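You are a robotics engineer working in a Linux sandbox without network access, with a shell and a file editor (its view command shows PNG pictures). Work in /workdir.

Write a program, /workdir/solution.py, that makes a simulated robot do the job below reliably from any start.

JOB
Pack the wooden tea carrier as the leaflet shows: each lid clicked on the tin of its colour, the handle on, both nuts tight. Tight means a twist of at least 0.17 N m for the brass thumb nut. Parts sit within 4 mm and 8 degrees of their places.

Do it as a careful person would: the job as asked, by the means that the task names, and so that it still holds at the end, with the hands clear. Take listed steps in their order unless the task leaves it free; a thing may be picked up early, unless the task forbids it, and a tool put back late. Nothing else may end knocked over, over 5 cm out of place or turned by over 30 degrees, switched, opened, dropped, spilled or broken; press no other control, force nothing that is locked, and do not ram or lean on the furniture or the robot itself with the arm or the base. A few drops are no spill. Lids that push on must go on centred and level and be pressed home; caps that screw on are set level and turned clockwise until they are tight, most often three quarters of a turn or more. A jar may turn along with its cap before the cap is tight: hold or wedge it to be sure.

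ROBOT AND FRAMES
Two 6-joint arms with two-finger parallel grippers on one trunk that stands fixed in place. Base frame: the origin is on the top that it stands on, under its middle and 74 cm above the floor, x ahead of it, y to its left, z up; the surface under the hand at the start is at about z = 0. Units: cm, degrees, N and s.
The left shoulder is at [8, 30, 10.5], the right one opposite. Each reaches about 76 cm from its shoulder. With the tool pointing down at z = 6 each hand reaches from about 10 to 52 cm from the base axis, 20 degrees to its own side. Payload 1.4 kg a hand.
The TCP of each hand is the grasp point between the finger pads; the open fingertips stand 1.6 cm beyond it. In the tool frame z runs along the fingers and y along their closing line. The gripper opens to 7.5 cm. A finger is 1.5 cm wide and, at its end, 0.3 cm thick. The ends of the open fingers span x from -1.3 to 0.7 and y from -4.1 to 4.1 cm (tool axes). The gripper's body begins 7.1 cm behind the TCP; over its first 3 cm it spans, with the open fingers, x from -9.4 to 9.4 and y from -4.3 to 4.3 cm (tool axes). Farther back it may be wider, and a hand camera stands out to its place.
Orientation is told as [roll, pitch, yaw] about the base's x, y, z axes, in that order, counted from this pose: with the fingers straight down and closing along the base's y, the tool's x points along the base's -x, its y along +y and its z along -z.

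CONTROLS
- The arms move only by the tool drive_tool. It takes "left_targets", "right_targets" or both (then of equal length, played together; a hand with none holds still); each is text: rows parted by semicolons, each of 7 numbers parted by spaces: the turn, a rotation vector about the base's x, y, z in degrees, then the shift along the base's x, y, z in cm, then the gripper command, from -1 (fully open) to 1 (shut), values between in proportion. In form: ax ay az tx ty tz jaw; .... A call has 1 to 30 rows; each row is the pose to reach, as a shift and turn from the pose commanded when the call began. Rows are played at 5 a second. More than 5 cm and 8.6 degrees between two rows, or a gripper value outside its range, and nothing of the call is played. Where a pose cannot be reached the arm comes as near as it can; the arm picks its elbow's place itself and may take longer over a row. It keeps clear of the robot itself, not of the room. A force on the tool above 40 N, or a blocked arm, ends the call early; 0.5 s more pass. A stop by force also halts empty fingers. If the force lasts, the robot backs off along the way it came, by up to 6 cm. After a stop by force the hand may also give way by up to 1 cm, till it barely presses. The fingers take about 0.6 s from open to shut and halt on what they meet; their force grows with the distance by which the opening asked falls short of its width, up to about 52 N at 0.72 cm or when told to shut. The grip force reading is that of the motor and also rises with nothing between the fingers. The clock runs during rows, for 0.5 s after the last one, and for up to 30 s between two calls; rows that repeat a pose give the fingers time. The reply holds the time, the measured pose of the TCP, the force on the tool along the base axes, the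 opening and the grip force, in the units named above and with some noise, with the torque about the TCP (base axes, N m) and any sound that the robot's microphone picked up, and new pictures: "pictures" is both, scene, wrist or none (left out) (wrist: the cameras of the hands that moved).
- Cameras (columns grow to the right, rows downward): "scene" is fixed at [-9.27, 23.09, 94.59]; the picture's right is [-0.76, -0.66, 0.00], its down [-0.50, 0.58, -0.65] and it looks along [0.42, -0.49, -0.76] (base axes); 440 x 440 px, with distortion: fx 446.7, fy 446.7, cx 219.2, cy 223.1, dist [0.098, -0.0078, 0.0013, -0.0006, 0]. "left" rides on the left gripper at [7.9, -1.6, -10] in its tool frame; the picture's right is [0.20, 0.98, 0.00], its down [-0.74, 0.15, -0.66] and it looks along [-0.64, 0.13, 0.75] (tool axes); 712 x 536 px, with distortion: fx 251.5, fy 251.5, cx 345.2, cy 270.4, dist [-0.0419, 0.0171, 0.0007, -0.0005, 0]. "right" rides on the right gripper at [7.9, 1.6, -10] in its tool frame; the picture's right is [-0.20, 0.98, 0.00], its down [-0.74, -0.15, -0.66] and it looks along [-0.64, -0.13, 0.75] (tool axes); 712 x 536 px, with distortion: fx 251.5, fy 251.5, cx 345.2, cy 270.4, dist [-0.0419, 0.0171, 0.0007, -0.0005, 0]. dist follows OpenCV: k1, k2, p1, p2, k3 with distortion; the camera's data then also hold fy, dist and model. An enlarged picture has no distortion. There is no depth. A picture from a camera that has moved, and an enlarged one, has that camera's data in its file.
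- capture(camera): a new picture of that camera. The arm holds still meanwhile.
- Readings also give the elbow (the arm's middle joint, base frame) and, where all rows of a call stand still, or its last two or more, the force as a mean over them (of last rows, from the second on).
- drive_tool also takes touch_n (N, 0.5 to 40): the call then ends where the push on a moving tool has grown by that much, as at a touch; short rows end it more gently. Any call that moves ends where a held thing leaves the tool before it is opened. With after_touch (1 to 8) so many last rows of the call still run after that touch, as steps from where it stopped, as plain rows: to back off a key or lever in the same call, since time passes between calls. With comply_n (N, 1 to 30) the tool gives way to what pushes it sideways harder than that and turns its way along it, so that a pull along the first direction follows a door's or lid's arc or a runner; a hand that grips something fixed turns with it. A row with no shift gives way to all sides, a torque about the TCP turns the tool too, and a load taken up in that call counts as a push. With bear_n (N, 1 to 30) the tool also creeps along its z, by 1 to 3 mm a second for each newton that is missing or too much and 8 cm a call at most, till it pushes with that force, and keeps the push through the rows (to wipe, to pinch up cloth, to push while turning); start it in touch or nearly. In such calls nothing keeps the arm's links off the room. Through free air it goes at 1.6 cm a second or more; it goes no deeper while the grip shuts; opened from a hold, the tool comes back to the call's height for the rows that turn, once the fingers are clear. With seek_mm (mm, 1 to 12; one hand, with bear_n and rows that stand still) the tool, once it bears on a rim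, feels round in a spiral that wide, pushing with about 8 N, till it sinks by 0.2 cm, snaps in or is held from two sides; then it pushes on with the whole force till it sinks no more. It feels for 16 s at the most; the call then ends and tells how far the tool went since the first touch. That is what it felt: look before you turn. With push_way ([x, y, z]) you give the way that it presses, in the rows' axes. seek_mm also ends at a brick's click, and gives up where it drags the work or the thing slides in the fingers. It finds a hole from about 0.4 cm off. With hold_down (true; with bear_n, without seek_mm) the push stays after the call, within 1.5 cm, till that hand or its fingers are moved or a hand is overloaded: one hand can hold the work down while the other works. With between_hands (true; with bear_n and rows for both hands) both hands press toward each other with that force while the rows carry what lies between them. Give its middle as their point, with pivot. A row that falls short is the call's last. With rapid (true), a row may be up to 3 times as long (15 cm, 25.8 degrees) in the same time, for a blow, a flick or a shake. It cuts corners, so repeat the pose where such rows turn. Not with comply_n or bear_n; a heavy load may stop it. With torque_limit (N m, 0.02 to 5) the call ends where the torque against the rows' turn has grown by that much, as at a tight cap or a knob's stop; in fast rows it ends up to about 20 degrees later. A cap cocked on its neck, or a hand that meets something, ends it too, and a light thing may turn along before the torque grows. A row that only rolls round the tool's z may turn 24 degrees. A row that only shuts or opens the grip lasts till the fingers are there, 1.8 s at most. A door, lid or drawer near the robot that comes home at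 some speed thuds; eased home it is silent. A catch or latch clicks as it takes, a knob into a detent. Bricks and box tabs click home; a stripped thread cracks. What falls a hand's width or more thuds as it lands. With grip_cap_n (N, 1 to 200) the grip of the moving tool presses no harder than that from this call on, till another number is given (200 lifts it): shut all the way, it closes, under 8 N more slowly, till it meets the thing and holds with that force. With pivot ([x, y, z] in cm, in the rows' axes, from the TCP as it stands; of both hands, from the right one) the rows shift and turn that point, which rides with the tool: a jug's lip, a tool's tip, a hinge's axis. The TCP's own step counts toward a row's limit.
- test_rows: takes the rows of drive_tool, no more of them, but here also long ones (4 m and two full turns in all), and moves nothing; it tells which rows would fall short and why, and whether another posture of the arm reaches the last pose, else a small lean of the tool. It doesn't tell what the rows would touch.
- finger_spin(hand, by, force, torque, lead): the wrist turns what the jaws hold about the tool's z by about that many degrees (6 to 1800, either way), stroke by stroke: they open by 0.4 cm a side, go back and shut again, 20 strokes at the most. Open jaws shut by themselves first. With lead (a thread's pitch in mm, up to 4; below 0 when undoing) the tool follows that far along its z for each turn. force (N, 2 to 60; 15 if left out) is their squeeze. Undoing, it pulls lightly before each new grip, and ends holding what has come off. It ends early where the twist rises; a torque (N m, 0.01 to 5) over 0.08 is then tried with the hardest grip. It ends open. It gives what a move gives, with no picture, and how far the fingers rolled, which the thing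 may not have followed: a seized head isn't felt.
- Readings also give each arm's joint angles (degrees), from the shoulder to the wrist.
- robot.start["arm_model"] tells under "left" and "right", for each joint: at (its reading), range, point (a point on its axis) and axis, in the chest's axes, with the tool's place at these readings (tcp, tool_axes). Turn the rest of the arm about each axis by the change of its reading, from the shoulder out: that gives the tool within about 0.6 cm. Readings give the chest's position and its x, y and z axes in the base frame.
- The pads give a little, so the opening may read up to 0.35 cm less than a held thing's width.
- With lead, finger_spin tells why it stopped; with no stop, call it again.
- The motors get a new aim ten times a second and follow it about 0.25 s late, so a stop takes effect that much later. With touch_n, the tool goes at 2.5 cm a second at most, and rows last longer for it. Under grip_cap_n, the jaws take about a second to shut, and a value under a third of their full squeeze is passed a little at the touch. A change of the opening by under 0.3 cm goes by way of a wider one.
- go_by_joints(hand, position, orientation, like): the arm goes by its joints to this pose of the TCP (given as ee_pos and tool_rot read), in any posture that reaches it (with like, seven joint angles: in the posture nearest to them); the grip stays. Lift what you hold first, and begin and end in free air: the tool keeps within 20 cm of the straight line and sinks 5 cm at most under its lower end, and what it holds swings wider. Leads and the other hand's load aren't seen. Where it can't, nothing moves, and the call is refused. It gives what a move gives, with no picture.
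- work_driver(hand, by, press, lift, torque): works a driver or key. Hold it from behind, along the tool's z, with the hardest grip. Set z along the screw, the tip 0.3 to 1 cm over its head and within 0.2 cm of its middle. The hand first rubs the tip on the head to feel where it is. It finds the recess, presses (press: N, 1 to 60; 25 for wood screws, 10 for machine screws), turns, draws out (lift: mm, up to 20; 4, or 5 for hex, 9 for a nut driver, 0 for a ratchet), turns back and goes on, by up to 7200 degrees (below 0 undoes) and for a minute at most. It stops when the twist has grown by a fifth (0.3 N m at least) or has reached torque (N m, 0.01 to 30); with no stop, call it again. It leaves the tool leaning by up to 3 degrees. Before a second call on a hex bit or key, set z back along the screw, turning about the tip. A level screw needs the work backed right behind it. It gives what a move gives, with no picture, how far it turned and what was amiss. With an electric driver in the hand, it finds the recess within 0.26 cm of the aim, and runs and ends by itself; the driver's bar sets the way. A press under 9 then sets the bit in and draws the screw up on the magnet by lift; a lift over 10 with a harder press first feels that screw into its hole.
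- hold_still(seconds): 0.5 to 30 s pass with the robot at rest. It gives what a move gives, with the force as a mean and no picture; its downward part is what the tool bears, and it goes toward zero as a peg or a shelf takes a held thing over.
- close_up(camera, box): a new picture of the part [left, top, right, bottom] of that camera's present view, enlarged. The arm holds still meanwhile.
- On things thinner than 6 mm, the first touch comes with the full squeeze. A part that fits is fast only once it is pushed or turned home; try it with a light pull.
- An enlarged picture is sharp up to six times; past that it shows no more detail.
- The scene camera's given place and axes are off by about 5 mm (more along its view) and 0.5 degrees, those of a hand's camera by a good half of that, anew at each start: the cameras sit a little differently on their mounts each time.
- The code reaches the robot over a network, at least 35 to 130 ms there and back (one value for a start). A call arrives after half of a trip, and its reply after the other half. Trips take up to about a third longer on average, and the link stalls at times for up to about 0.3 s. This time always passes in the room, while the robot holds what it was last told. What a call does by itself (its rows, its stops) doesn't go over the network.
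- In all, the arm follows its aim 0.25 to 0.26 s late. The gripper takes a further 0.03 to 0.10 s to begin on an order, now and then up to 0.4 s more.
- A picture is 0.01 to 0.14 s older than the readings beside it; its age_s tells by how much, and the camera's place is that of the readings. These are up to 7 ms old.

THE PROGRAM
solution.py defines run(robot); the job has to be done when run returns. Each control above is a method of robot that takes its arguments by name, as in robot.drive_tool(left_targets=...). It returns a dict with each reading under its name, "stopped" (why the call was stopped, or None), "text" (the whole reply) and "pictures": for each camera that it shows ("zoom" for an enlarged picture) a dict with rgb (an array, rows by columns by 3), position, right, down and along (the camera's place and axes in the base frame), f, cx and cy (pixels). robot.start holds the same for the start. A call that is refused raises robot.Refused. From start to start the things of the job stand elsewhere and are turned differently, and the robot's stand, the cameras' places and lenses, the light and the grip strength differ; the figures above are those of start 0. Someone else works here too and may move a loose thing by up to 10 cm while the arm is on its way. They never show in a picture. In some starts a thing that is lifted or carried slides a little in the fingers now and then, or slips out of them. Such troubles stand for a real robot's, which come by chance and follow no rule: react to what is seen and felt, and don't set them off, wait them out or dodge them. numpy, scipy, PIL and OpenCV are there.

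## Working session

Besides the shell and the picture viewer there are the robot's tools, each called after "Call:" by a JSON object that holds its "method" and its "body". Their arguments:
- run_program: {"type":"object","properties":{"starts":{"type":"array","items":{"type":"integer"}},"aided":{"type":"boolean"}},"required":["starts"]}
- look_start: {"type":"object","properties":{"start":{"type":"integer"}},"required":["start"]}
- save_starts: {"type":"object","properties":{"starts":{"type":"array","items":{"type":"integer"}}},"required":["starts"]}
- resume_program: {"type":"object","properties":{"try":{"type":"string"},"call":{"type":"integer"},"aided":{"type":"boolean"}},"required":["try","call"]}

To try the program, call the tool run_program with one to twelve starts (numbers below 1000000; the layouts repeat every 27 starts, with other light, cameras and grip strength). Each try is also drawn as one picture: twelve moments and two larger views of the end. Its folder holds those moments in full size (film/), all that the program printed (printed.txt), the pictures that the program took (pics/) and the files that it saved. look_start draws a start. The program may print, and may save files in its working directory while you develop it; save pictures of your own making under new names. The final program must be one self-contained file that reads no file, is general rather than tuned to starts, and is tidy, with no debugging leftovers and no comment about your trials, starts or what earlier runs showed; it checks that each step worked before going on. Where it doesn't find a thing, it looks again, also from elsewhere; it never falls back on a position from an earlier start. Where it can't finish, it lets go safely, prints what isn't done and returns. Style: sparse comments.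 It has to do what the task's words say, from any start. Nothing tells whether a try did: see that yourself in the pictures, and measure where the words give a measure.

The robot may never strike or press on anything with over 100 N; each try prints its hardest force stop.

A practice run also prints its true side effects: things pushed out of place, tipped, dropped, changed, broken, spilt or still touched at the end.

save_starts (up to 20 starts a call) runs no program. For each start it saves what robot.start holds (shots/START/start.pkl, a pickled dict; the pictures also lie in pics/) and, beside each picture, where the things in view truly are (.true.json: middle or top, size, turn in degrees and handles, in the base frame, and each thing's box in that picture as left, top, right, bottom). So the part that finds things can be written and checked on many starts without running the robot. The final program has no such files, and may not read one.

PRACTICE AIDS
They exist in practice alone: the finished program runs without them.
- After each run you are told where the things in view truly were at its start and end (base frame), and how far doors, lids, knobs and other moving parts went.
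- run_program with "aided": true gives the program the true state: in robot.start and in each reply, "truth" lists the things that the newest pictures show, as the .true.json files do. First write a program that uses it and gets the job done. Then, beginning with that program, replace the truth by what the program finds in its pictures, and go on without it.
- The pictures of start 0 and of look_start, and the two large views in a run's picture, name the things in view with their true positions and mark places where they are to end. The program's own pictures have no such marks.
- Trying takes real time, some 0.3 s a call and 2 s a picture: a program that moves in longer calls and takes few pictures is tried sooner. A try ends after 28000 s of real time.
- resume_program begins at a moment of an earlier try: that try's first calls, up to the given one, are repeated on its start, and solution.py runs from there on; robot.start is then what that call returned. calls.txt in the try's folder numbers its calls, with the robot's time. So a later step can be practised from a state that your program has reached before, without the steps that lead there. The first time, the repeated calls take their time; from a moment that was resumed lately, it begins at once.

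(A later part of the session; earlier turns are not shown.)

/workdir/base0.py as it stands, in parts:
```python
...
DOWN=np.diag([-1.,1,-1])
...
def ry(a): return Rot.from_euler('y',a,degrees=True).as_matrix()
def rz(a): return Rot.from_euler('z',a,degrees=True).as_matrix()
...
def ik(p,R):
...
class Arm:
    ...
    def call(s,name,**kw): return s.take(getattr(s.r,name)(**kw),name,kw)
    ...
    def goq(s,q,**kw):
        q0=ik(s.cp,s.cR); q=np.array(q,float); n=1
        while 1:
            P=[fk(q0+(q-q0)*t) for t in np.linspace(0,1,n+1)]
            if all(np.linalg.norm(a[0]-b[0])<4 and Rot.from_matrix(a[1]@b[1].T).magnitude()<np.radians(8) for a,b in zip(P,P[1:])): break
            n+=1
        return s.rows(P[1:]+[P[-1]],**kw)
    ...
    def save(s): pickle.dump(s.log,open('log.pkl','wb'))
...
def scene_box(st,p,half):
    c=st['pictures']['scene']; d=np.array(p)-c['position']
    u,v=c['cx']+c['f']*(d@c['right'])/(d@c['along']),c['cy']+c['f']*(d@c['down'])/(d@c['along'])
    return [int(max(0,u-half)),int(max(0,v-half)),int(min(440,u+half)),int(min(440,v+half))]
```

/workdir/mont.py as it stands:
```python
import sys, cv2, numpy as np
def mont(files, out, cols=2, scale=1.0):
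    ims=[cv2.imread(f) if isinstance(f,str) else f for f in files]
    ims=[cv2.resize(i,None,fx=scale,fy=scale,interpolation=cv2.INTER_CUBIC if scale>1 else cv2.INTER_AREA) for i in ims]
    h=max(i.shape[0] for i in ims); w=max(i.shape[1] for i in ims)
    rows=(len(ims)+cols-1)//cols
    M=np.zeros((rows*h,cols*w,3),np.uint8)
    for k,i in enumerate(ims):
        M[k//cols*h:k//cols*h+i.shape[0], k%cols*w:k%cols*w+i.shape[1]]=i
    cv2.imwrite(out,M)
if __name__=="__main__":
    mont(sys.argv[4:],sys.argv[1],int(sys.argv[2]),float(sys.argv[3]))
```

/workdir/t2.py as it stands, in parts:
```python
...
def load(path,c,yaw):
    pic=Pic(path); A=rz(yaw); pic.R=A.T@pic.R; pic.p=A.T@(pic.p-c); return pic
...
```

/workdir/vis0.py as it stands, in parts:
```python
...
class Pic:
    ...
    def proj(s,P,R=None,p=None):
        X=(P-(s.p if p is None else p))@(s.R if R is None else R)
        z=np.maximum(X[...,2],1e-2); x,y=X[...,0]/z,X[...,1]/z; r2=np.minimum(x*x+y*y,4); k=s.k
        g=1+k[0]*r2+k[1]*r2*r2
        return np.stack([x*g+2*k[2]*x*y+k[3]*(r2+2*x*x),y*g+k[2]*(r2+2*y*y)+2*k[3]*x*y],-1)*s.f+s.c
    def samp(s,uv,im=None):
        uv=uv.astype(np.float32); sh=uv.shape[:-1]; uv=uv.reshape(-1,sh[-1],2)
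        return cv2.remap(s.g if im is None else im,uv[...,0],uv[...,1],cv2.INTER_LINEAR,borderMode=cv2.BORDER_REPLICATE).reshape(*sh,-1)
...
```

Call:
{"method": "run_program", "body": {"starts": [1,4,5,12,14,15,22,23], "aided": true}}

```text
start 1: the program ran to its end; ended at 44 s after 20 calls; force stops 0; side effects: none; picture: runs/006_start1/film.png
truly, at the start (base frame, cm): wooden tea carrier middle [23.9, -30.5, 6.5], turned -96.0 degrees; tea glass middle [38.1, -4.3, 3.8], turned -114.0 degrees; tea glass middle [41.4, -22.3, 3.8], turned -61.0 degrees; tea glass middle [48.9, -18.2, 3.8], turned 0.0 degrees; tea glass middle [52.7, -35.4, 3.8], turned 115.0 degrees; tea glass middle [39.3, -32.4, 3.8], turned -13.0 degrees; tea glass middle [48.7, -26.8, 3.8], turned -87.0 degrees; red tin middle [45.4, -67.8, 2.9], turned -84.0 degrees; blue tin middle [5.3, -46.9, 2.9], turned -114.0 degrees; green tin middle [36.7, -69.9, 2.9], turned 96.0 degrees; yellow tin middle [43.5, -54.1, 2.9], turned -85.0 degrees; tea infuser middle [52.2, -55.1, 3.9], turned -21.0 degrees; wooden handle bar middle [33.5, -10.0, 0.7], turned 0.0 degrees; red lid middle [34.5, -52.1, 0.6], turned -78.0 degrees; blue lid middle [58.1, -62.5, 0.6], turned -49.0 degrees; green lid middle [15.0, -67.3, 0.6], turned 128.0 degrees
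truly, at the end (base frame, cm): wooden tea carrier middle [23.9, -30.5, 6.5], turned -96.0 degrees; tea glass middle [38.1, -4.3, 3.8], turned -114.0 degrees; tea glass middle [41.4, -22.3, 3.8], turned -61.0 degrees; tea glass middle [48.9, -18.2, 3.8], turned 0.0 degrees; tea glass middle [52.7, -35.4, 3.8], turned 115.0 degrees; tea glass middle [39.3, -32.4, 3.8], turned -13.0 degrees; tea glass middle [48.7, -26.8, 3.8], turned -87.0 degrees; red tin middle [45.4, -67.8, 2.9], turned -84.0 degrees; blue tin middle [5.3, -46.9, 2.9], turned -114.0 degrees; green tin middle [36.7, -69.9, 2.9], turned 96.0 degrees; yellow tin middle [43.5, -54.1, 2.9], turned -85.0 degrees; tea infuser middle [52.2, -55.1, 3.9], turned -21.0 degrees; wooden handle bar middle [33.5, -10.0, 0.7], turned 0.0 degrees; red lid middle [34.5, -52.1, 0.6], turned -78.0 degrees; blue lid middle [58.1, -62.5, 0.6], turned -49.0 degrees; green lid middle [15.0, -67.3, 0.6], turned 128.0 degrees

start 4: the program ran to its end; ended at 44 s after 20 calls; force stops 0; side effects: none; picture: runs/006_start4/film.png
truly, at the start (base frame, cm): wooden tea carrier middle [22.5, -35.9, 6.5], turned -93.0 degrees; tea glass middle [50.5, -11.3, 3.8], turned 171.0 degrees; tea glass middle [38.6, -27.1, 3.8], turned 84.0 degrees; tea glass middle [42.9, -52.8, 3.8], turned -10.0 degrees; tea glass middle [42.7, -39.9, 3.8], turned 83.0 degrees; tea glass middle [53.0, -54.2, 3.8], turned 73.0 degrees; tea glass middle [50.4, -71.8, 3.8], turned 40.0 degrees; red tin middle [13.2, -69.3, 2.9], turned -123.0 degrees; blue tin middle [-0.9, -57.7, 2.9], turned 19.0 degrees; green tin middle [4.7, -49.1, 2.9], turned 164.0 degrees; yellow tin middle [16.2, -57.1, 2.9], turned -53.0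 degrees; tea infuser middle [49.4, -24.8, 3.9], turned -28.0 degrees; wooden handle bar middle [30.8, -13.7, 0.7], turned -171.0 degrees; red lid middle [41.1, -64.0, 0.6], turned 74.0 degrees; blue lid middle [33.6, -82.2, 0.6], turned -58.0 degrees; green lid middle [36.3, -73.5, 0.6], turned 29.0 degrees
truly, at the end (base frame, cm): wooden tea carrier middle [22.5, -35.9, 6.5], turned -93.0 degrees; tea glass middle [50.5, -11.3, 3.8], turned 171.0 degrees; tea glass middle [38.6, -27.1, 3.8], turned 84.0 degrees; tea glass middle [42.9, -52.8, 3.8], turned -10.0 degrees; tea glass middle [42.7, -39.9, 3.8], turned 83.0 degrees; tea glass middle [53.0, -54.2, 3.8], turned 73.0 degrees; tea glass middle [50.4, -71.8, 3.8], turned 40.0 degrees; red tin middle [13.2, -69.3, 2.9], turned -123.0 degrees; blue tin middle [-0.9, -57.7, 2.9], turned 19.0 degrees; green tin middle [4.7, -49.1, 2.9], turned 164.0 degrees; yellow tin middle [16.2, -57.1, 2.9], turned -53.0 degrees; tea infuser middle [49.4, -24.8, 3.9], turned -28.0 degrees; wooden handle bar middle [30.8, -13.7, 0.7], turned -171.0 degrees; red lid middle [41.1, -64.0, 0.6], turned 74.0 degrees; blue lid middle [33.6, -82.2, 0.6], turned -58.0 degrees; green lid middle [36.3, -73.5, 0.6], turned 29.0 degrees

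start 5: the program ran to its end; ended at 44 s after 20 calls; force stops 0; side effects: none; picture: runs/006_start5/film.png
truly, at the start (base frame, cm): wooden tea carrier middle [22.1, -31.4, 6.5], turned 92.0 degrees; tea glass middle [58.0, -31.8, 3.8], turned 149.0 degrees; tea glass middle [22.5, -54.8, 3.8], turned -7.0 degrees; tea glass middle [48.3, -28.4, 3.8], turned -55.0 degrees; tea glass middle [29.6, -4.4, 3.8], turned -87.0 degrees; tea glass middle [46.2, -46.0, 3.8], turned -79.0 degrees; tea glass middle [46.4, -37.3, 3.8], turned -54.0 degrees; red tin middle [58.3, -53.1, 2.9], turned 73.0 degrees; blue tin middle [35.7, -29.4, 2.9], turned -148.0 degrees; green tin middle [31.5, -74.0, 2.9], turned -101.0 degrees; yellow tin middle [9.2, -52.7, 2.9], turned 53.0 degrees; tea infuser middle [48.0, -73.5, 3.9], turned 60.0 degrees; wooden handle bar middle [38.8, -11.0, 0.7], turned -5.0 degrees; red lid middle [46.7, -56.0, 0.6], turned 160.0 degrees; blue lid middle [23.9, -65.3, 0.6], turned 166.0 degrees; green lid middle [38.8, -45.3, 0.6], turned 179.0 degrees
truly, at the end (base frame, cm): wooden tea carrier middle [22.1, -31.4, 6.5], turned 92.0 degrees; tea glass middle [58.0, -31.8, 3.8], turned 149.0 degrees; tea glass middle [22.5, -54.8, 3.8], turned -7.0 degrees; tea glass middle [48.3, -28.4, 3.8], turned -55.0 degrees; tea glass middle [29.6, -4.4, 3.8], turned -87.0 degrees; tea glass middle [46.2, -46.0, 3.8], turned -79.0 degrees; tea glass middle [46.4, -37.3, 3.8], turned -54.0 degrees; red tin middle [58.3, -53.1, 2.9], turned 73.0 degrees; blue tin middle [35.7, -29.4, 2.9], turned -148.0 degrees; green tin middle [31.5, -74.0, 2.9], turned -101.0 degrees; yellow tin middle [9.2, -52.7, 2.9], turned 53.0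 degrees; tea infuser middle [48.0, -73.5, 3.9], turned 60.0 degrees; wooden handle bar middle [38.8, -11.0, 0.7], turned -5.0 degrees; red lid middle [46.7, -56.0, 0.6], turned 160.0 degrees; blue lid middle [23.9, -65.3, 0.6], turned 166.0 degrees; green lid middle [38.8, -45.3, 0.6], turned 179.0 degrees

start 12: the program ran to its end; ended at 43 s after 20 calls; force stops 0; side effects: none; picture: runs/006_start12/film.png
truly, at the start (base frame, cm): wooden tea carrier middle [19.3, -20.7, 6.5], turned -90.0 degrees; tea glass middle [39.7, -4.8, 3.8], turned 37.0 degrees; tea glass middle [32.7, -30.1, 3.8], turned -169.0 degrees; tea glass middle [35.3, -42.4, 3.8], turned -139.0 degrees; tea glass middle [31.2, -22.2, 3.8], turned -78.0 degrees; tea glass middle [48.9, -14.2, 3.8], turned 39.0 degrees; tea glass middle [45.4, -25.6, 3.8], turned -150.0 degrees; red tin middle [20.4, -42.1, 2.9], turned 23.0 degrees; blue tin middle [5.5, -45.7, 2.9], turned 61.0 degrees; green tin middle [33.5, -61.4, 2.9], turned 78.0 degrees; yellow tin middle [15.5, -52.6, 2.9], turned -6.0 degrees; tea infuser middle [46.8, -33.5, 3.9], turned 24.0 degrees; wooden handle bar middle [17.1, -0.5, 0.7], turned -1.0 degrees; red lid middle [48.8, -40.7, 0.6], turned -121.0 degrees; blue lid middle [48.8, -51.7, 0.6], turned -128.0 degrees; green lid middle [40.2, -13.7, 0.6], turned 24.0 degrees
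truly, at the end (base frame, cm): wooden tea carrier middle [19.3, -20.7, 6.5], turned -90.0 degrees; tea glass middle [39.7, -4.8, 3.8], turned 37.0 degrees; tea glass middle [32.7, -30.1, 3.8], turned -169.0 degrees; tea glass middle [35.3, -42.4, 3.8], turned -139.0 degrees; tea glass middle [31.2, -22.2, 3.8], turned -78.0 degrees; tea glass middle [48.9, -14.2, 3.8], turned 39.0 degrees; tea glass middle [45.4, -25.6, 3.8], turned -150.0 degrees; red tin middle [20.4, -42.1, 2.9], turned 23.0 degrees; blue tin middle [5.5, -45.7, 2.9], turned 61.0 degrees; green tin middle [33.5, -61.4, 2.9], turned 78.0 degrees; yellow tin middle [15.5, -52.6, 2.9], turned -6.0 degrees; tea infuser middle [46.8, -33.5, 3.9], turned 24.0 degrees; wooden handle bar middle [17.1, -0.5, 0.7], turned -1.0 degrees; red lid middle [48.8, -40.7, 0.6], turned -121.0 degrees; blue lid middle [48.8, -51.7, 0.6], turned -128.0 degrees; green lid middle [40.2, -13.7, 0.6], turned 24.0 degrees

start 14: the program ran to its end; ended at 45 s after 20 calls; force stops 0; side effects: none; picture: runs/006_start14/film.png
truly, at the start (base frame, cm): wooden tea carrier middle [20.9, -15.4, 6.5], turned 86.0 degrees; tea glass middle [57.2, -21.8, 3.8], turned -4.0 degrees; tea glass middle [57.4, 6.2, 3.8], turned -44.0 degrees; tea glass middle [40.3, -21.7, 3.8], turned 63.0 degrees; tea glass middle [52.1, -1.8, 3.8], turned 5.0 degrees; tea glass middle [51.5, -10.0, 3.8], turned -119.0 degrees; tea glass middle [50.0, -34.6, 3.8], turned -118.0 degrees; red tin middle [31.0, -57.1, 2.9], turned 145.0 degrees; blue tin middle [54.5, -59.0, 2.9], turned 25.0 degrees; green tin middle [29.9, -37.6, 2.9], turned 140.0 degrees; yellow tin middle [23.1, -59.7, 2.9], turned -82.0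 degrees; tea infuser middle [42.8, -39.9, 3.9], turned 39.0 degrees; wooden handle bar middle [40.1, -5.9, 0.7], turned 118.0 degrees; red lid middle [53.8, -48.9, 0.6], turned 123.0 degrees; blue lid middle [11.6, -53.2, 0.6], turned 132.0 degrees; green lid middle [44.6, -59.4, 0.6], turned 67.0 degrees
truly, at the end (base frame, cm): wooden tea carrier middle [20.9, -15.4, 6.5], turned 86.0 degrees; tea glass middle [57.2, -21.8, 3.8], turned -4.0 degrees; tea glass middle [57.4, 6.2, 3.8], turned -44.0 degrees; tea glass middle [40.3, -21.7, 3.8], turned 63.0 degrees; tea glass middle [52.1, -1.8, 3.8], turned 5.0 degrees; tea glass middle [51.5, -10.0, 3.8], turned -119.0 degrees; tea glass middle [50.0, -34.6, 3.8], turned -118.0 degrees; red tin middle [31.0, -57.1, 2.9], turned 145.0 degrees; blue tin middle [54.5, -59.0, 2.9], turned 25.0 degrees; green tin middle [29.9, -37.6, 2.9], turned 140.0 degrees; yellow tin middle [23.1, -59.7, 2.9], turned -82.0 degrees; tea infuser middle [42.8, -39.9, 3.9], turned 39.0 degrees; wooden handle bar middle [40.1, -5.9, 0.7], turned 118.0 degrees; red lid middle [53.8, -48.9, 0.6], turned 123.0 degrees; green lid middle [44.6, -59.4, 0.6], turned 67.0 degrees; yellow lid middle [41.9, -30.2, 0.6], turned 4.0 degrees

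start 15: the program ran to its end; ended at 45 s after 20 calls; force stops 0; side effects: none; picture: runs/006_start15/film.png
truly, at the start (base frame, cm): wooden tea carrier middle [24.5, -35.0, 6.5], turned -92.0 degrees; tea glass middle [38.6, -25.4, 3.8], turned -23.0 degrees; tea glass middle [54.1, -25.4, 3.8], turned -57.0 degrees; tea glass middle [40.4, -43.5, 3.8], turned 11.0 degrees; tea glass middle [46.2, -17.5, 3.8], turned -73.0 degrees; tea glass middle [44.4, -56.3, 3.8], turned 36.0 degrees; tea glass middle [37.3, -36.4, 3.8], turned -3.0 degrees; red tin middle [14.0, -64.6, 2.9], turned 176.0 degrees; blue tin middle [6.4, -46.7, 2.9], turned 83.0 degrees; green tin middle [27.9, -75.6, 2.9], turned 97.0 degrees; yellow tin middle [36.1, -56.8, 2.9], turned -108.0 degrees; tea infuser middle [35.1, -64.8, 3.9], turned -163.0 degrees; wooden handle bar middle [23.9, -13.2, 0.7], turned 5.0 degrees; red lid middle [48.4, -45.5, 0.6], turned 46.0 degrees; blue lid middle [21.8, -57.7, 0.6], turned 166.0 degrees; green lid middle [50.0, -72.6, 0.6], turned 153.0 degrees
truly, at the end (base frame, cm): wooden tea carrier middle [24.5, -35.0, 6.5], turned -92.0 degrees; tea glass middle [38.6, -25.4, 3.8], turned -23.0 degrees; tea glass middle [54.1, -25.4, 3.8], turned -57.0 degrees; tea glass middle [40.4, -43.5, 3.8], turned 11.0 degrees; tea glass middle [46.2, -17.5, 3.8], turned -73.0 degrees; tea glass middle [44.4, -56.3, 3.8], turned 36.0 degrees; tea glass middle [37.3, -36.4, 3.8], turned -3.0 degrees; red tin middle [14.0, -64.6, 2.9], turned 176.0 degrees; blue tin middle [6.4, -46.7, 2.9], turned 83.0 degrees; green tin middle [27.9, -75.6, 2.9], turned 97.0 degrees; yellow tin middle [36.1, -56.8, 2.9], turned -108.0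 degrees; tea infuser middle [35.1, -64.8, 3.9], turned -163.0 degrees; wooden handle bar middle [23.9, -13.2, 0.7], turned 5.0 degrees; red lid middle [48.4, -45.5, 0.6], turned 46.0 degrees; blue lid middle [21.8, -57.7, 0.6], turned 166.0 degrees; green lid middle [50.0, -72.6, 0.6], turned 153.0 degrees

start 22: the program ran to its end; ended at 44 s after 20 calls; force stops 0; side effects: none; picture: runs/006_start22/film.png
truly, at the start (base frame, cm): wooden tea carrier middle [22.9, -25.6, 6.5], turned -81.0 degrees; tea glass middle [38.2, -16.0, 3.8], turned 14.0 degrees; tea glass middle [45.4, -5.9, 3.8], turned -157.0 degrees; tea glass middle [53.7, -48.3, 3.8], turned 86.0 degrees; tea glass middle [51.5, -20.5, 3.8], turned -5.0 degrees; tea glass middle [52.6, -33.0, 3.8], turned 21.0 degrees; tea glass middle [54.0, -5.6, 3.8], turned 17.0 degrees; red tin middle [15.3, -52.7, 2.9], turned -144.0 degrees; blue tin middle [38.1, -28.3, 2.9], turned 116.0 degrees; green tin middle [41.8, -40.9, 2.9], turned 47.0 degrees; yellow tin middle [7.4, -60.3, 2.9], turned 103.0 degrees; tea infuser middle [46.3, -32.5, 3.9], turned -17.0 degrees; wooden handle bar middle [26.5, -4.6, 0.7], turned -1.0 degrees; red lid middle [26.3, -66.5, 0.6], turned -35.0 degrees; blue lid middle [38.0, -54.4, 0.6], turned 127.0 degrees; green lid middle [37.4, -68.4, 0.6], turned -125.0 degrees
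truly, at the end (base frame, cm): wooden tea carrier middle [22.9, -25.6, 6.5], turned -81.0 degrees; tea glass middle [38.2, -16.0, 3.8], turned 14.0 degrees; tea glass middle [45.4, -5.9, 3.8], turned -157.0 degrees; tea glass middle [53.7, -48.3, 3.8], turned 86.0 degrees; tea glass middle [51.5, -20.5, 3.8], turned -5.0 degrees; tea glass middle [52.6, -33.0, 3.8], turned 21.0 degrees; tea glass middle [54.0, -5.6, 3.8], turned 17.0 degrees; red tin middle [15.3, -52.7, 2.9], turned -144.0 degrees; blue tin middle [38.1, -28.3, 2.9], turned 116.0 degrees; green tin middle [41.8, -40.9, 2.9], turned 47.0 degrees; yellow tin middle [7.4, -60.3, 2.9], turned 103.0 degrees; tea infuser middle [46.3, -32.5, 3.9], turned -17.0 degrees; wooden handle bar middle [26.5, -4.6, 0.7], turned -1.0 degrees; red lid middle [26.3, -66.5, 0.6], turned -35.0 degrees; blue lid middle [38.0, -54.4, 0.6], turned 127.0 degrees; green lid middle [37.4, -68.4, 0.6], turned -125.0 degrees

start 23: the program ran to its end; ended at 45 s after 20 calls; force stops 0; side effects: none; picture: runs/006_start23/film.png
truly, at the start (base frame, cm): wooden tea carrier middle [26.8, -28.9, 6.5], turned -91.0 degrees; tea glass middle [40.8, -31.8, 3.8], turned -25.0 degrees; tea glass middle [50.7, -7.5, 3.8], turned -30.0 degrees; tea glass middle [28.5, -4.2, 3.8], turned -59.0 degrees; tea glass middle [54.2, -21.6, 3.8], turned -103.0 degrees; tea glass middle [42.9, -42.7, 3.8], turned -92.0 degrees; tea glass middle [53.2, -42.9, 3.8], turned -7.0 degrees; red tin middle [17.5, -67.9, 2.9], turned 162.0 degrees; blue tin middle [26.2, -55.3, 2.9], turned -110.0 degrees; yellow tin middle [9.6, -65.4, 2.9], turned 148.0 degrees; tea infuser middle [53.4, -34.7, 3.9], turned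 -43.0 degrees; wooden handle bar middle [33.5, -10.0, 0.7], turned 0.0 degrees; red lid middle [54.4, -64.3, 0.6], turned 161.0 degrees; blue lid middle [45.3, -54.6, 0.6], turned -17.0 degrees; green lid middle [37.2, -68.2, 0.6], turned -84.0 degrees; yellow lid middle [57.4, -55.2, 0.6], turned 138.0 degrees
truly, at the end (base frame, cm): wooden tea carrier middle [26.8, -28.9, 6.5], turned -91.0 degrees; tea glass middle [40.8, -31.8, 3.8], turned -25.0 degrees; tea glass middle [50.7, -7.5, 3.8], turned -30.0 degrees; tea glass middle [28.5, -4.2, 3.8], turned -59.0 degrees; tea glass middle [54.2, -21.6, 3.8], turned -103.0 degrees; tea glass middle [42.9, -42.7, 3.8], turned -92.0 degrees; tea glass middle [53.2, -42.9, 3.8], turned -7.0 degrees; red tin middle [17.5, -67.9, 2.9], turned 162.0 degrees; blue tin middle [26.2, -55.3, 2.9], turned -110.0 degrees; green tin middle [8.6, -42.8, 2.9], turned -133.0 degrees; yellow tin middle [9.6, -65.4, 2.9], turned 148.0 degrees; tea infuser middle [53.4, -34.7, 3.9], turned -43.0 degrees; wooden handle bar middle [33.5, -10.0, 0.7], turned 0.0 degrees; red lid middle [54.4, -64.3, 0.6], turned 161.0 degrees; blue lid middle [45.3, -54.6, 0.6], turned -17.0 degrees; green lid middle [37.2, -68.2, 0.6], turned -84.0 degrees
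```

```bash
cd /workdir; ls runs; cat runs/*/printed.txt | grep -i stop | cut -c1-200 | tail
```

```text
001_start0
004_start2
005_start0
006_start1
006_start12
006_start14
006_start15
006_start22
006_start23
006_start4
006_start5
{'stopped': None, 'text': 'time_s: 0.0\nleft_ee_pos: [39.89, 29.8, 13.15]\nleft_tool_rot: [-0.1, -0.3, 0.1]\nleft_force: [-0.9, -0.1, -1.4]\nleft_wrist_torque: [-0.01, -0.02, 0.0]\nleft_grip_width: 7.
```

```bash
cd /workdir && python3 mont.py v/a.png 4 0.8 $(for s in 1 4 5 12 14 15 22 23; do ls runs/006_start$s/pics/*zoom.png; done); python3 mont.py v/b.png 4 0.56 $(ls runs/006_start5/pics/*_right.png | tail -18); cat runs/006*/printed.txt; cat runs/006_start5/calls.txt | head -5
```

```text
1 1.2 s drive_tool
2 4.4 s drive_tool
3 6.1 s drive_tool
4 7.9 s drive_tool
5 9.7 s drive_tool
```

View /workdir/v/a.png

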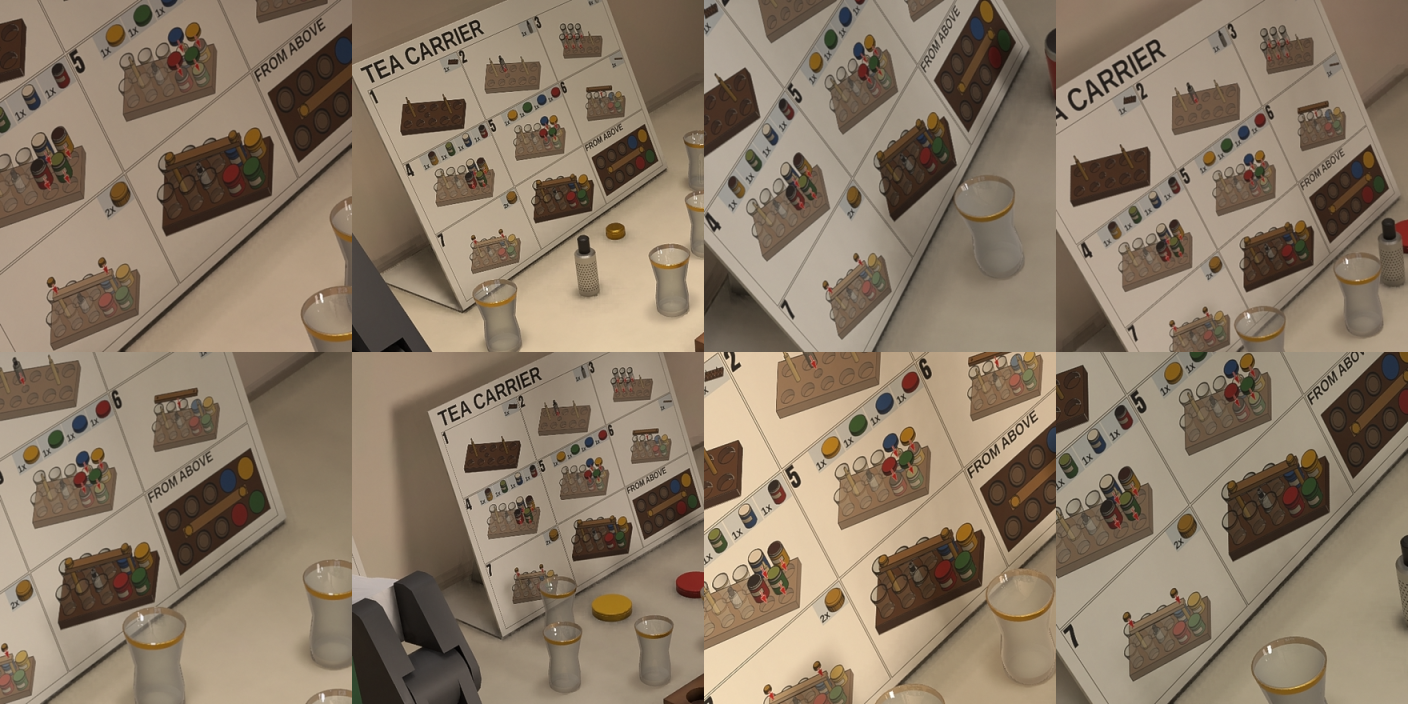

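View /workdir/v/b.png

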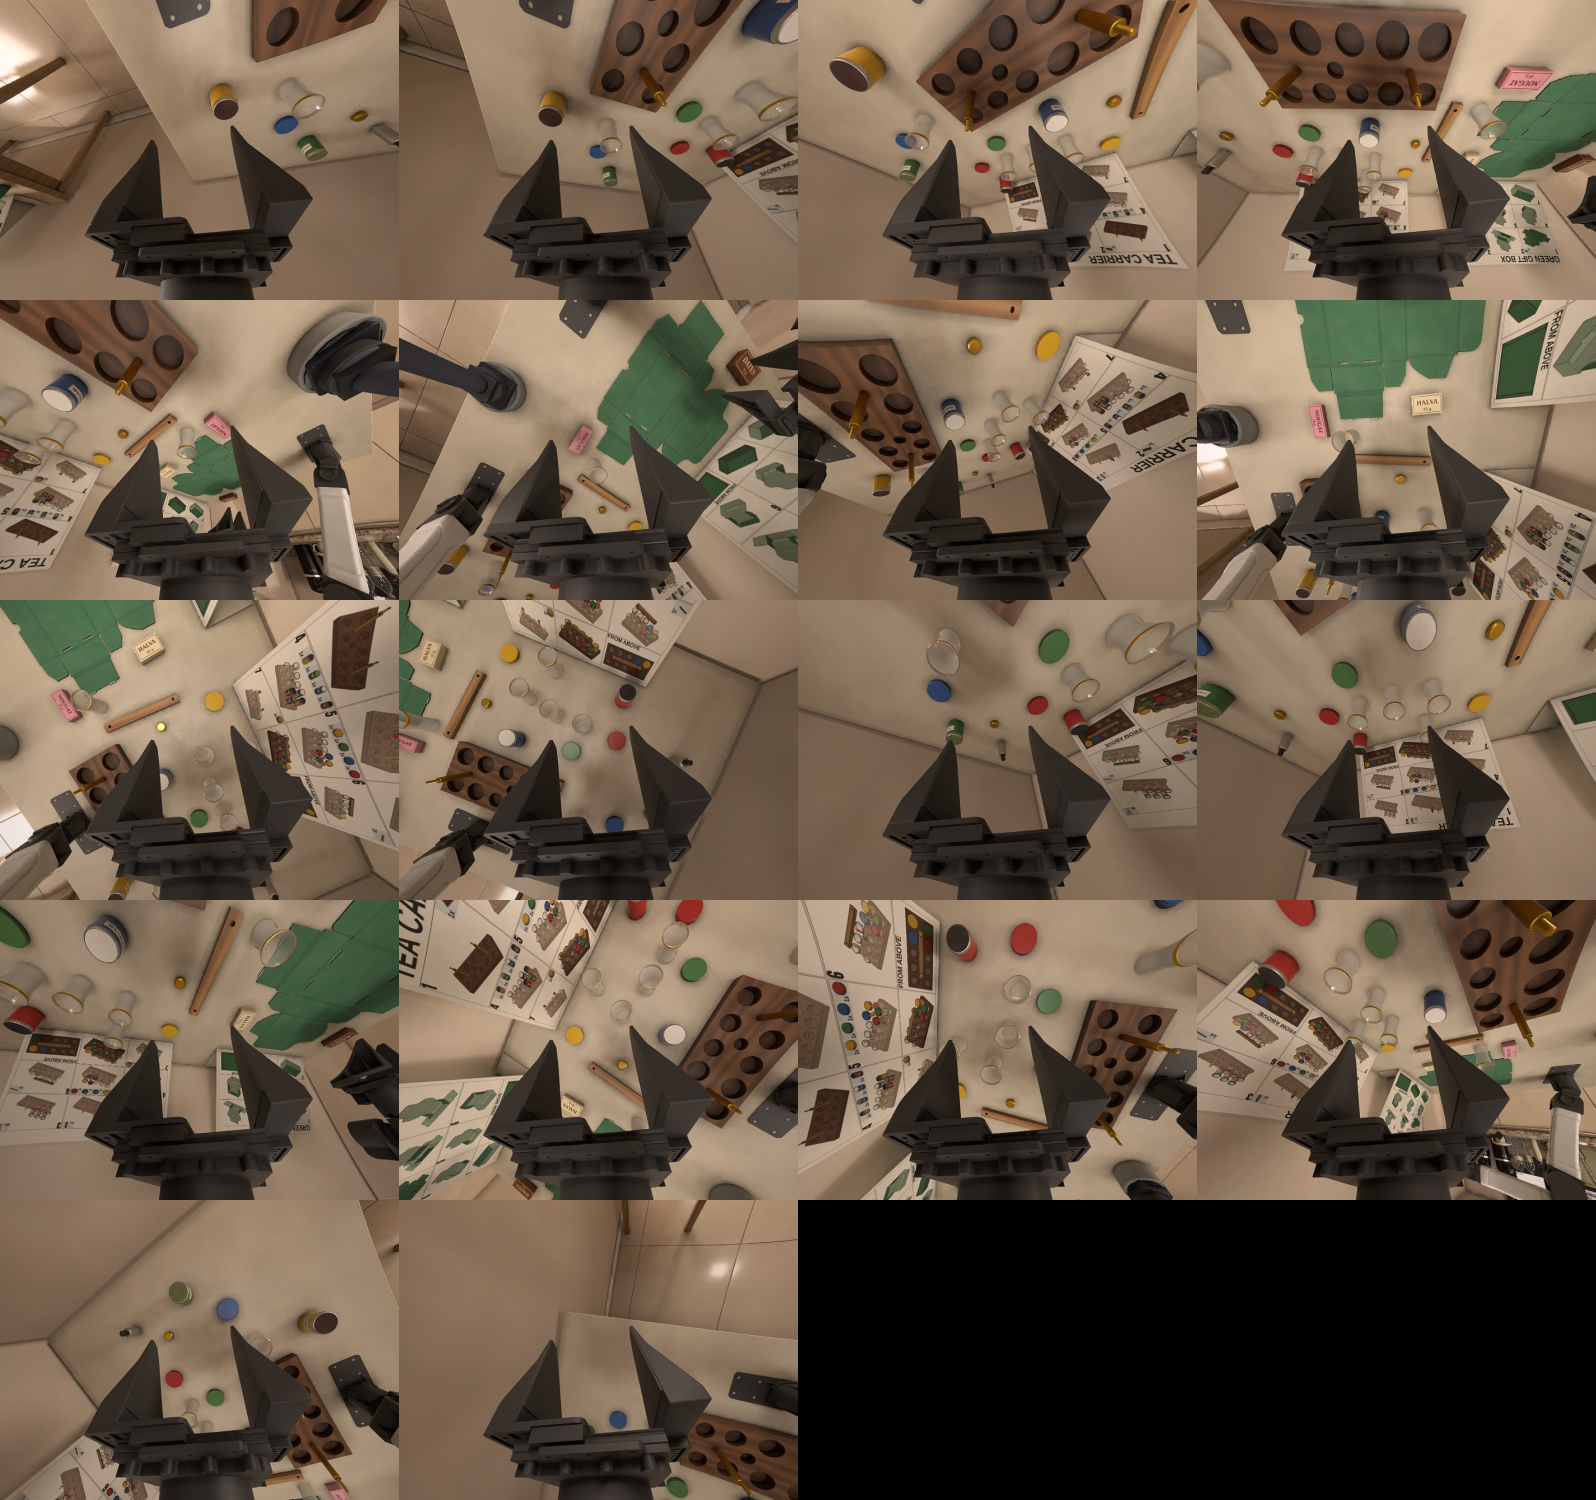

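```bash
cd /workdir && cat base0.py > solution.py; cat >> solution.py <<'EOF'
def run(robot):
    a=Arm(robot)
    try:
        st=robot.start; eye=st['pictures']['scene']['position']
        q=ik(a.p,a.R)
        a.goq([q[0],q[1]-3,q[2]-14,q[3]+5,90,q[5]])
        for q in [[-22,-20,104,86,90,0],[15,-20,104,86,90,0],[55,-15,99,86,90,0],[25,5,76,86,110,100],[25,5,76,86,80,100],[0,25,58,86,110,-110],[-10,5,78,86,72,-90],[30,20,60,86,125,-100]]:
            a.goq(q,pictures='wrist')
        mid=np.array([36,-8,30.]); v=mid-eye; v/=np.linalg.norm(v)
        z=np.array([1,.75,0.]); z-=(z@v)*v; z/=np.linalg.norm(z)
        for ang in (0,90,-90,45,-45):
            x=Rot.from_rotvec(z*np.radians(ang)).apply(v); R=np.c_[x,np.cross(z,x),z]
            p=mid+4*z+2*x; q=ik(p,R); print(ang,q)
            if abs(q[5])>118: continue
            a.goq(q); a.call('close_up',camera='scene',box=scene_box(st,mid-2*z,70))
        def zoom(P,half):
            c=a.rep['pictures']['right']; d=np.array(P)-c['position']; u,w=c['cx']+c['f']*(d@c['right'])/(d@c['along']),c['cy']+c['f']*(d@c['down'])/(d@c['along'])
            keep=a.rep; a.call('close_up',camera='right',box=[int(max(0,u-half*1.33)),int(max(0,w-half)),int(min(712,u+half*1.33)),int(min(536,w+half))]); a.rep=keep
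        a.goq([0,0,88,86,90,0])
        for P,az,lean,d in [((38.8,-13.7,3.8),26,20,(-3,0,11)),((34.2,-41.1,2.9),-21,10,(-5,0,13)),((26.8,-48.7,.6),-42,10,(-2,0,12)),((58.7,-42.4,3.9),-13,45,(-5,0,10)),((40.2,-3.3,.7),38,15,(-2,0,10))]:
            R=rz(az)@ry(-lean)@DOWN; p=np.array(P)+rz(az)@d
            q=ik(p,R); up=q-[0,8,14,0,0,0]; a.goq(up); a.goq(q,pictures='wrist'); zoom(P,62); a.goq(up)
    finally:
        a.save()
EOF
```

```text
(no output)
```

Call:
{"method": "run_program", "body": {"starts": [0], "aided": true}}

```text
start 0: the program ran to its end; ended at 69 s after 38 calls; force stops 0; side effects: none; picture: runs/007_start0/film.png
truly, at the start (base frame, cm): wooden tea carrier middle [24.1, -17.6, 6.5], turned -80.0 degrees; tea glass middle [38.8, -13.7, 3.8], turned 112.0 degrees; tea glass middle [43.0, -44.1, 3.8], turned 52.0 degrees; tea glass middle [49.3, -15.2, 3.8], turned 141.0 degrees; tea glass middle [58.2, -3.4, 3.8], turned -168.0 degrees; tea glass middle [56.0, -35.2, 3.8], turned -30.0 degrees; tea glass middle [50.9, -22.6, 3.8], turned 91.0 degrees; red tin middle [4.6, -48.9, 2.9], turned 157.0 degrees; blue tin middle [34.2, -41.1, 2.9], turned -118.0 degrees; green tin middle [43.0, -55.1, 2.9], turned 9.0 degrees; yellow tin middle [26.1, -40.0, 2.9], turned -103.0 degrees; tea infuser middle [58.7, -42.4, 3.9], turned -76.0 degrees; wooden handle bar middle [49.8, 3.0, 0.7], turned 179.0 degrees; red lid middle [39.7, -62.8, 0.6], turned 103.0 degrees; blue lid middle [26.8, -48.7, 0.6], turned -91.0 degrees; green lid middle [51.5, -50.6, 0.6], turned 109.0 degrees
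truly, at the end (base frame, cm): wooden tea carrier middle [24.1, -17.6, 6.5], turned -80.0 degrees; tea glass middle [38.8, -13.7, 3.8], turned 112.0 degrees; tea glass middle [49.3, -15.2, 3.8], turned 141.0 degrees; tea glass middle [58.2, -3.4, 3.8], turned -168.0 degrees; tea glass middle [50.9, -22.6, 3.8], turned 91.0 degrees; red tin middle [4.6, -48.9, 2.9], turned 157.0 degrees; blue tin middle [34.2, -41.1, 2.9], turned -118.0 degrees; yellow tin middle [26.1, -40.0, 2.9], turned -103.0 degrees; wooden handle bar middle [49.8, 3.0, 0.7], turned 179.0 degrees; yellow lid middle [42.2, -31.0, 0.6], turned -133.0 degrees; brass thumb nut middle [40.2, -3.3, 0.7], turned -11.0 degrees; green gift box back wall middle [41.4, 32.0, 0.2], turned to -0.0 degrees (shut 90.0, open 0.0); green gift box middle [32.6, 32.0, 0.2], turned -90.0 degrees; green gift box right back ear middle [41.2, 19.9, 0.2], turned to 0.0 degrees (shut 90.0, open 0.0); green gift box lid middle [50.0, 32.0, 0.2], turned to -0.0 degrees (shut 90.0, open 0.0); green gift box right outer wall middle [32.6, 19.2, 0.2], turned to -0.0 degrees (shut 90.0, open 0.0)
truly, parts that move: green gift box back wall turns from 90 (shut) to 0 (open) degrees: -0 at the start, -0 to -0 on the way, -0 at the end; green gift box right back ear turns from 90 (shut) to 0 (open) degrees: 0 at the start, 0 to 0 on the way, 0 at the end; green gift box lid turns from 90 (shut) to 0 (open) degrees: -0 at the start, -0 to -0 on the way, -0 at the end; green gift box right outer wall turns from 90 (shut) to 0 (open) degrees: -0 at the start, -0 to -0 on the way, -0 at the end
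0 [ 35.53 -20.59 139.59 -38.39  81.21 -38.02]
90 [ 27.93 -18.27 138.96 -40.36  73.71  53.27]
-90 [  36.47  -16.15  144.77  -48.     82.14 -128.18]
45 [ 31.46 -20.29 138.2  -37.43  77.19   7.66]
-45 [ 37.62 -18.92 142.34 -42.76  83.28 -83.37]
```

```bash
cd /workdir && R=$(ls -d runs/* | tail -1); echo $R; cat $R/printed.txt; ls $R/pics | grep png | tr '\n' ' '; python3 mont.py v/a.png 3 1.0 $(ls $R/pics/*zoom.png | head -n -5);  python3 mont.py v/b.png 3 0.75 $(ls $R/pics/*zoom.png | tail -5)
```

```text
runs/007_start0
0 [ 35.53 -20.59 139.59 -38.39  81.21 -38.02]
90 [ 27.93 -18.27 138.96 -40.36  73.71  53.27]
-90 [  36.47  -16.15  144.77  -48.     82.14 -128.18]
45 [ 31.46 -20.29 138.2  -37.43  77.19   7.66]
-45 [ 37.62 -18.92 142.34 -42.76  83.28 -83.37]
000_left.png 000_right.png 000_scene.png 002_right.png 003_right.png 005_right.png 006_right.png 008_right.png 009_right.png 011_right.png 012_right.png 015_zoom.png 017_zoom.png 020_zoom.png 022_zoom.png 026_right.png 027_zoom.png 031_right.png 032_zoom.png 036_right.png 037_zoom.png 041_right.png 042_zoom.png 046_right.png 047_zoom.png 
```

View /workdir/v/a.png

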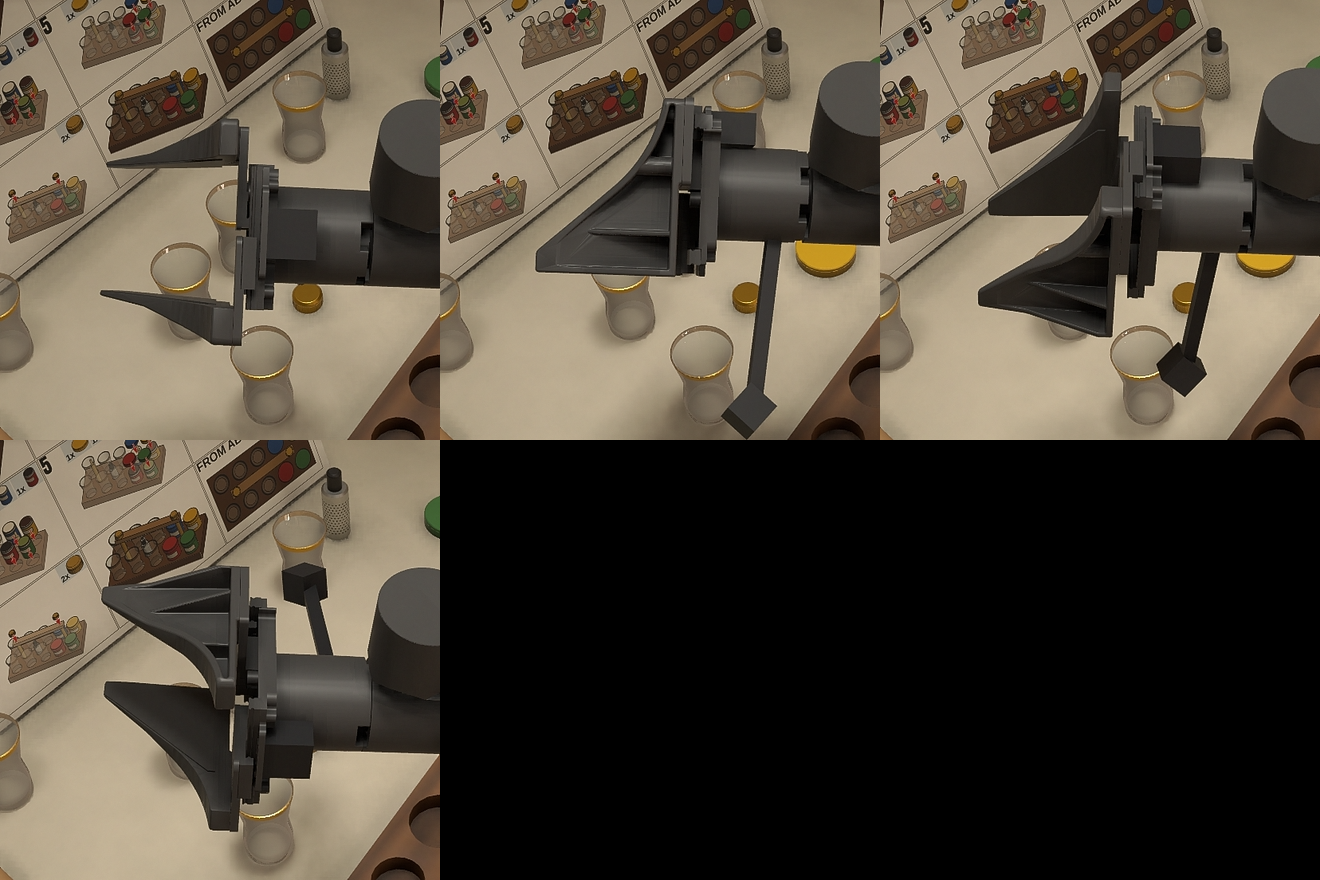

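View /workdir/v/b.png

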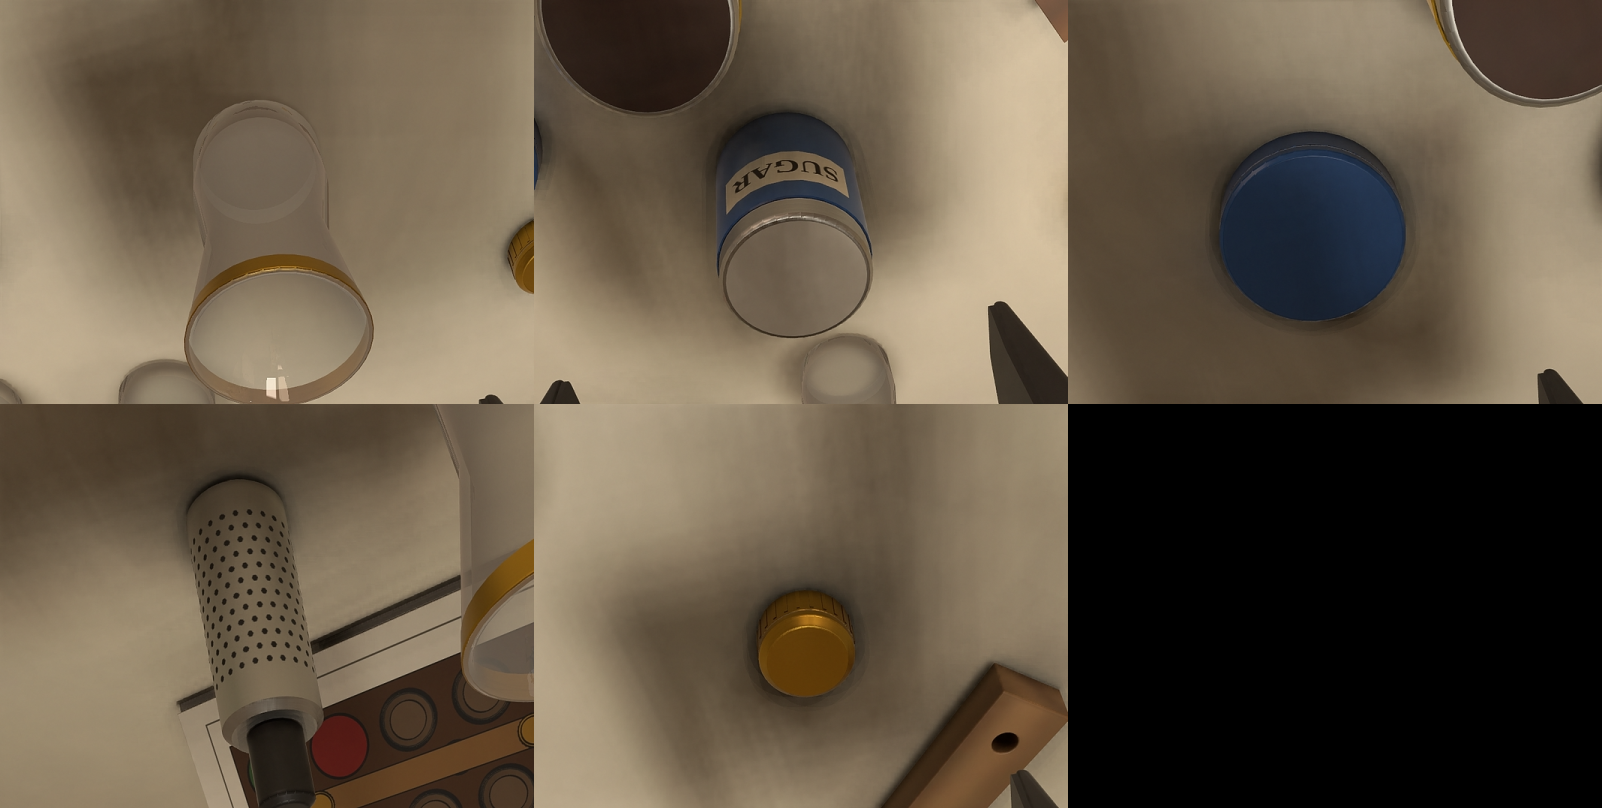

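```bash
cd /workdir && cat > t5.py <<'EOF'
from vis0 import *
from mont import mont
run='runs/007_start0'; L=pickle.load(open(run+'/log.pkl','rb'))
Z=[i for i,e in enumerate(L) if 'zoom' in e['pictures']]
ims=[]
for i,name,ax,off in [(Z[0],'015_zoom',1,0),(Z[1],'017_zoom',0,None)]:
    e=L[i-1]; pic=Pic(run+'/pics/'+name); tp=np.array(e['right_ee_pos']); tR=Rot.from_euler('xyz',e['right_tool_rot'],degrees=True).as_matrix()@DOWN
    u,v=np.meshgrid(np.arange(-12,11,1/30),np.arange(-20,3,1/30))
    X=np.zeros(u.shape+(3,)); X[...,ax]=u; X[...,2]=v
    if off is None: X[...,1]=4.2*np.sign(((pic.p-tp)@tR)[1])
    im=cv2.convertScaleAbs(pic.samp(pic.proj(X@tR.T+tp),pic.bgr),alpha=1.7)
    for k in range(23):
        cv2.line(im,(k*30,0),(k*30,690),(0,255,0) if k==12 else (0,160,255) if (k-12)%5==0 else (140,140,140),1)
        cv2.line(im,(0,k*30),(690,k*30),(0,255,0) if k==20 else (0,160,255) if k%5==0 else (140,140,140),1)
    ims.append(im)
mont(ims,'v/a.png',2)
EOF
python3 t5.py
```

```text
(no output)
```

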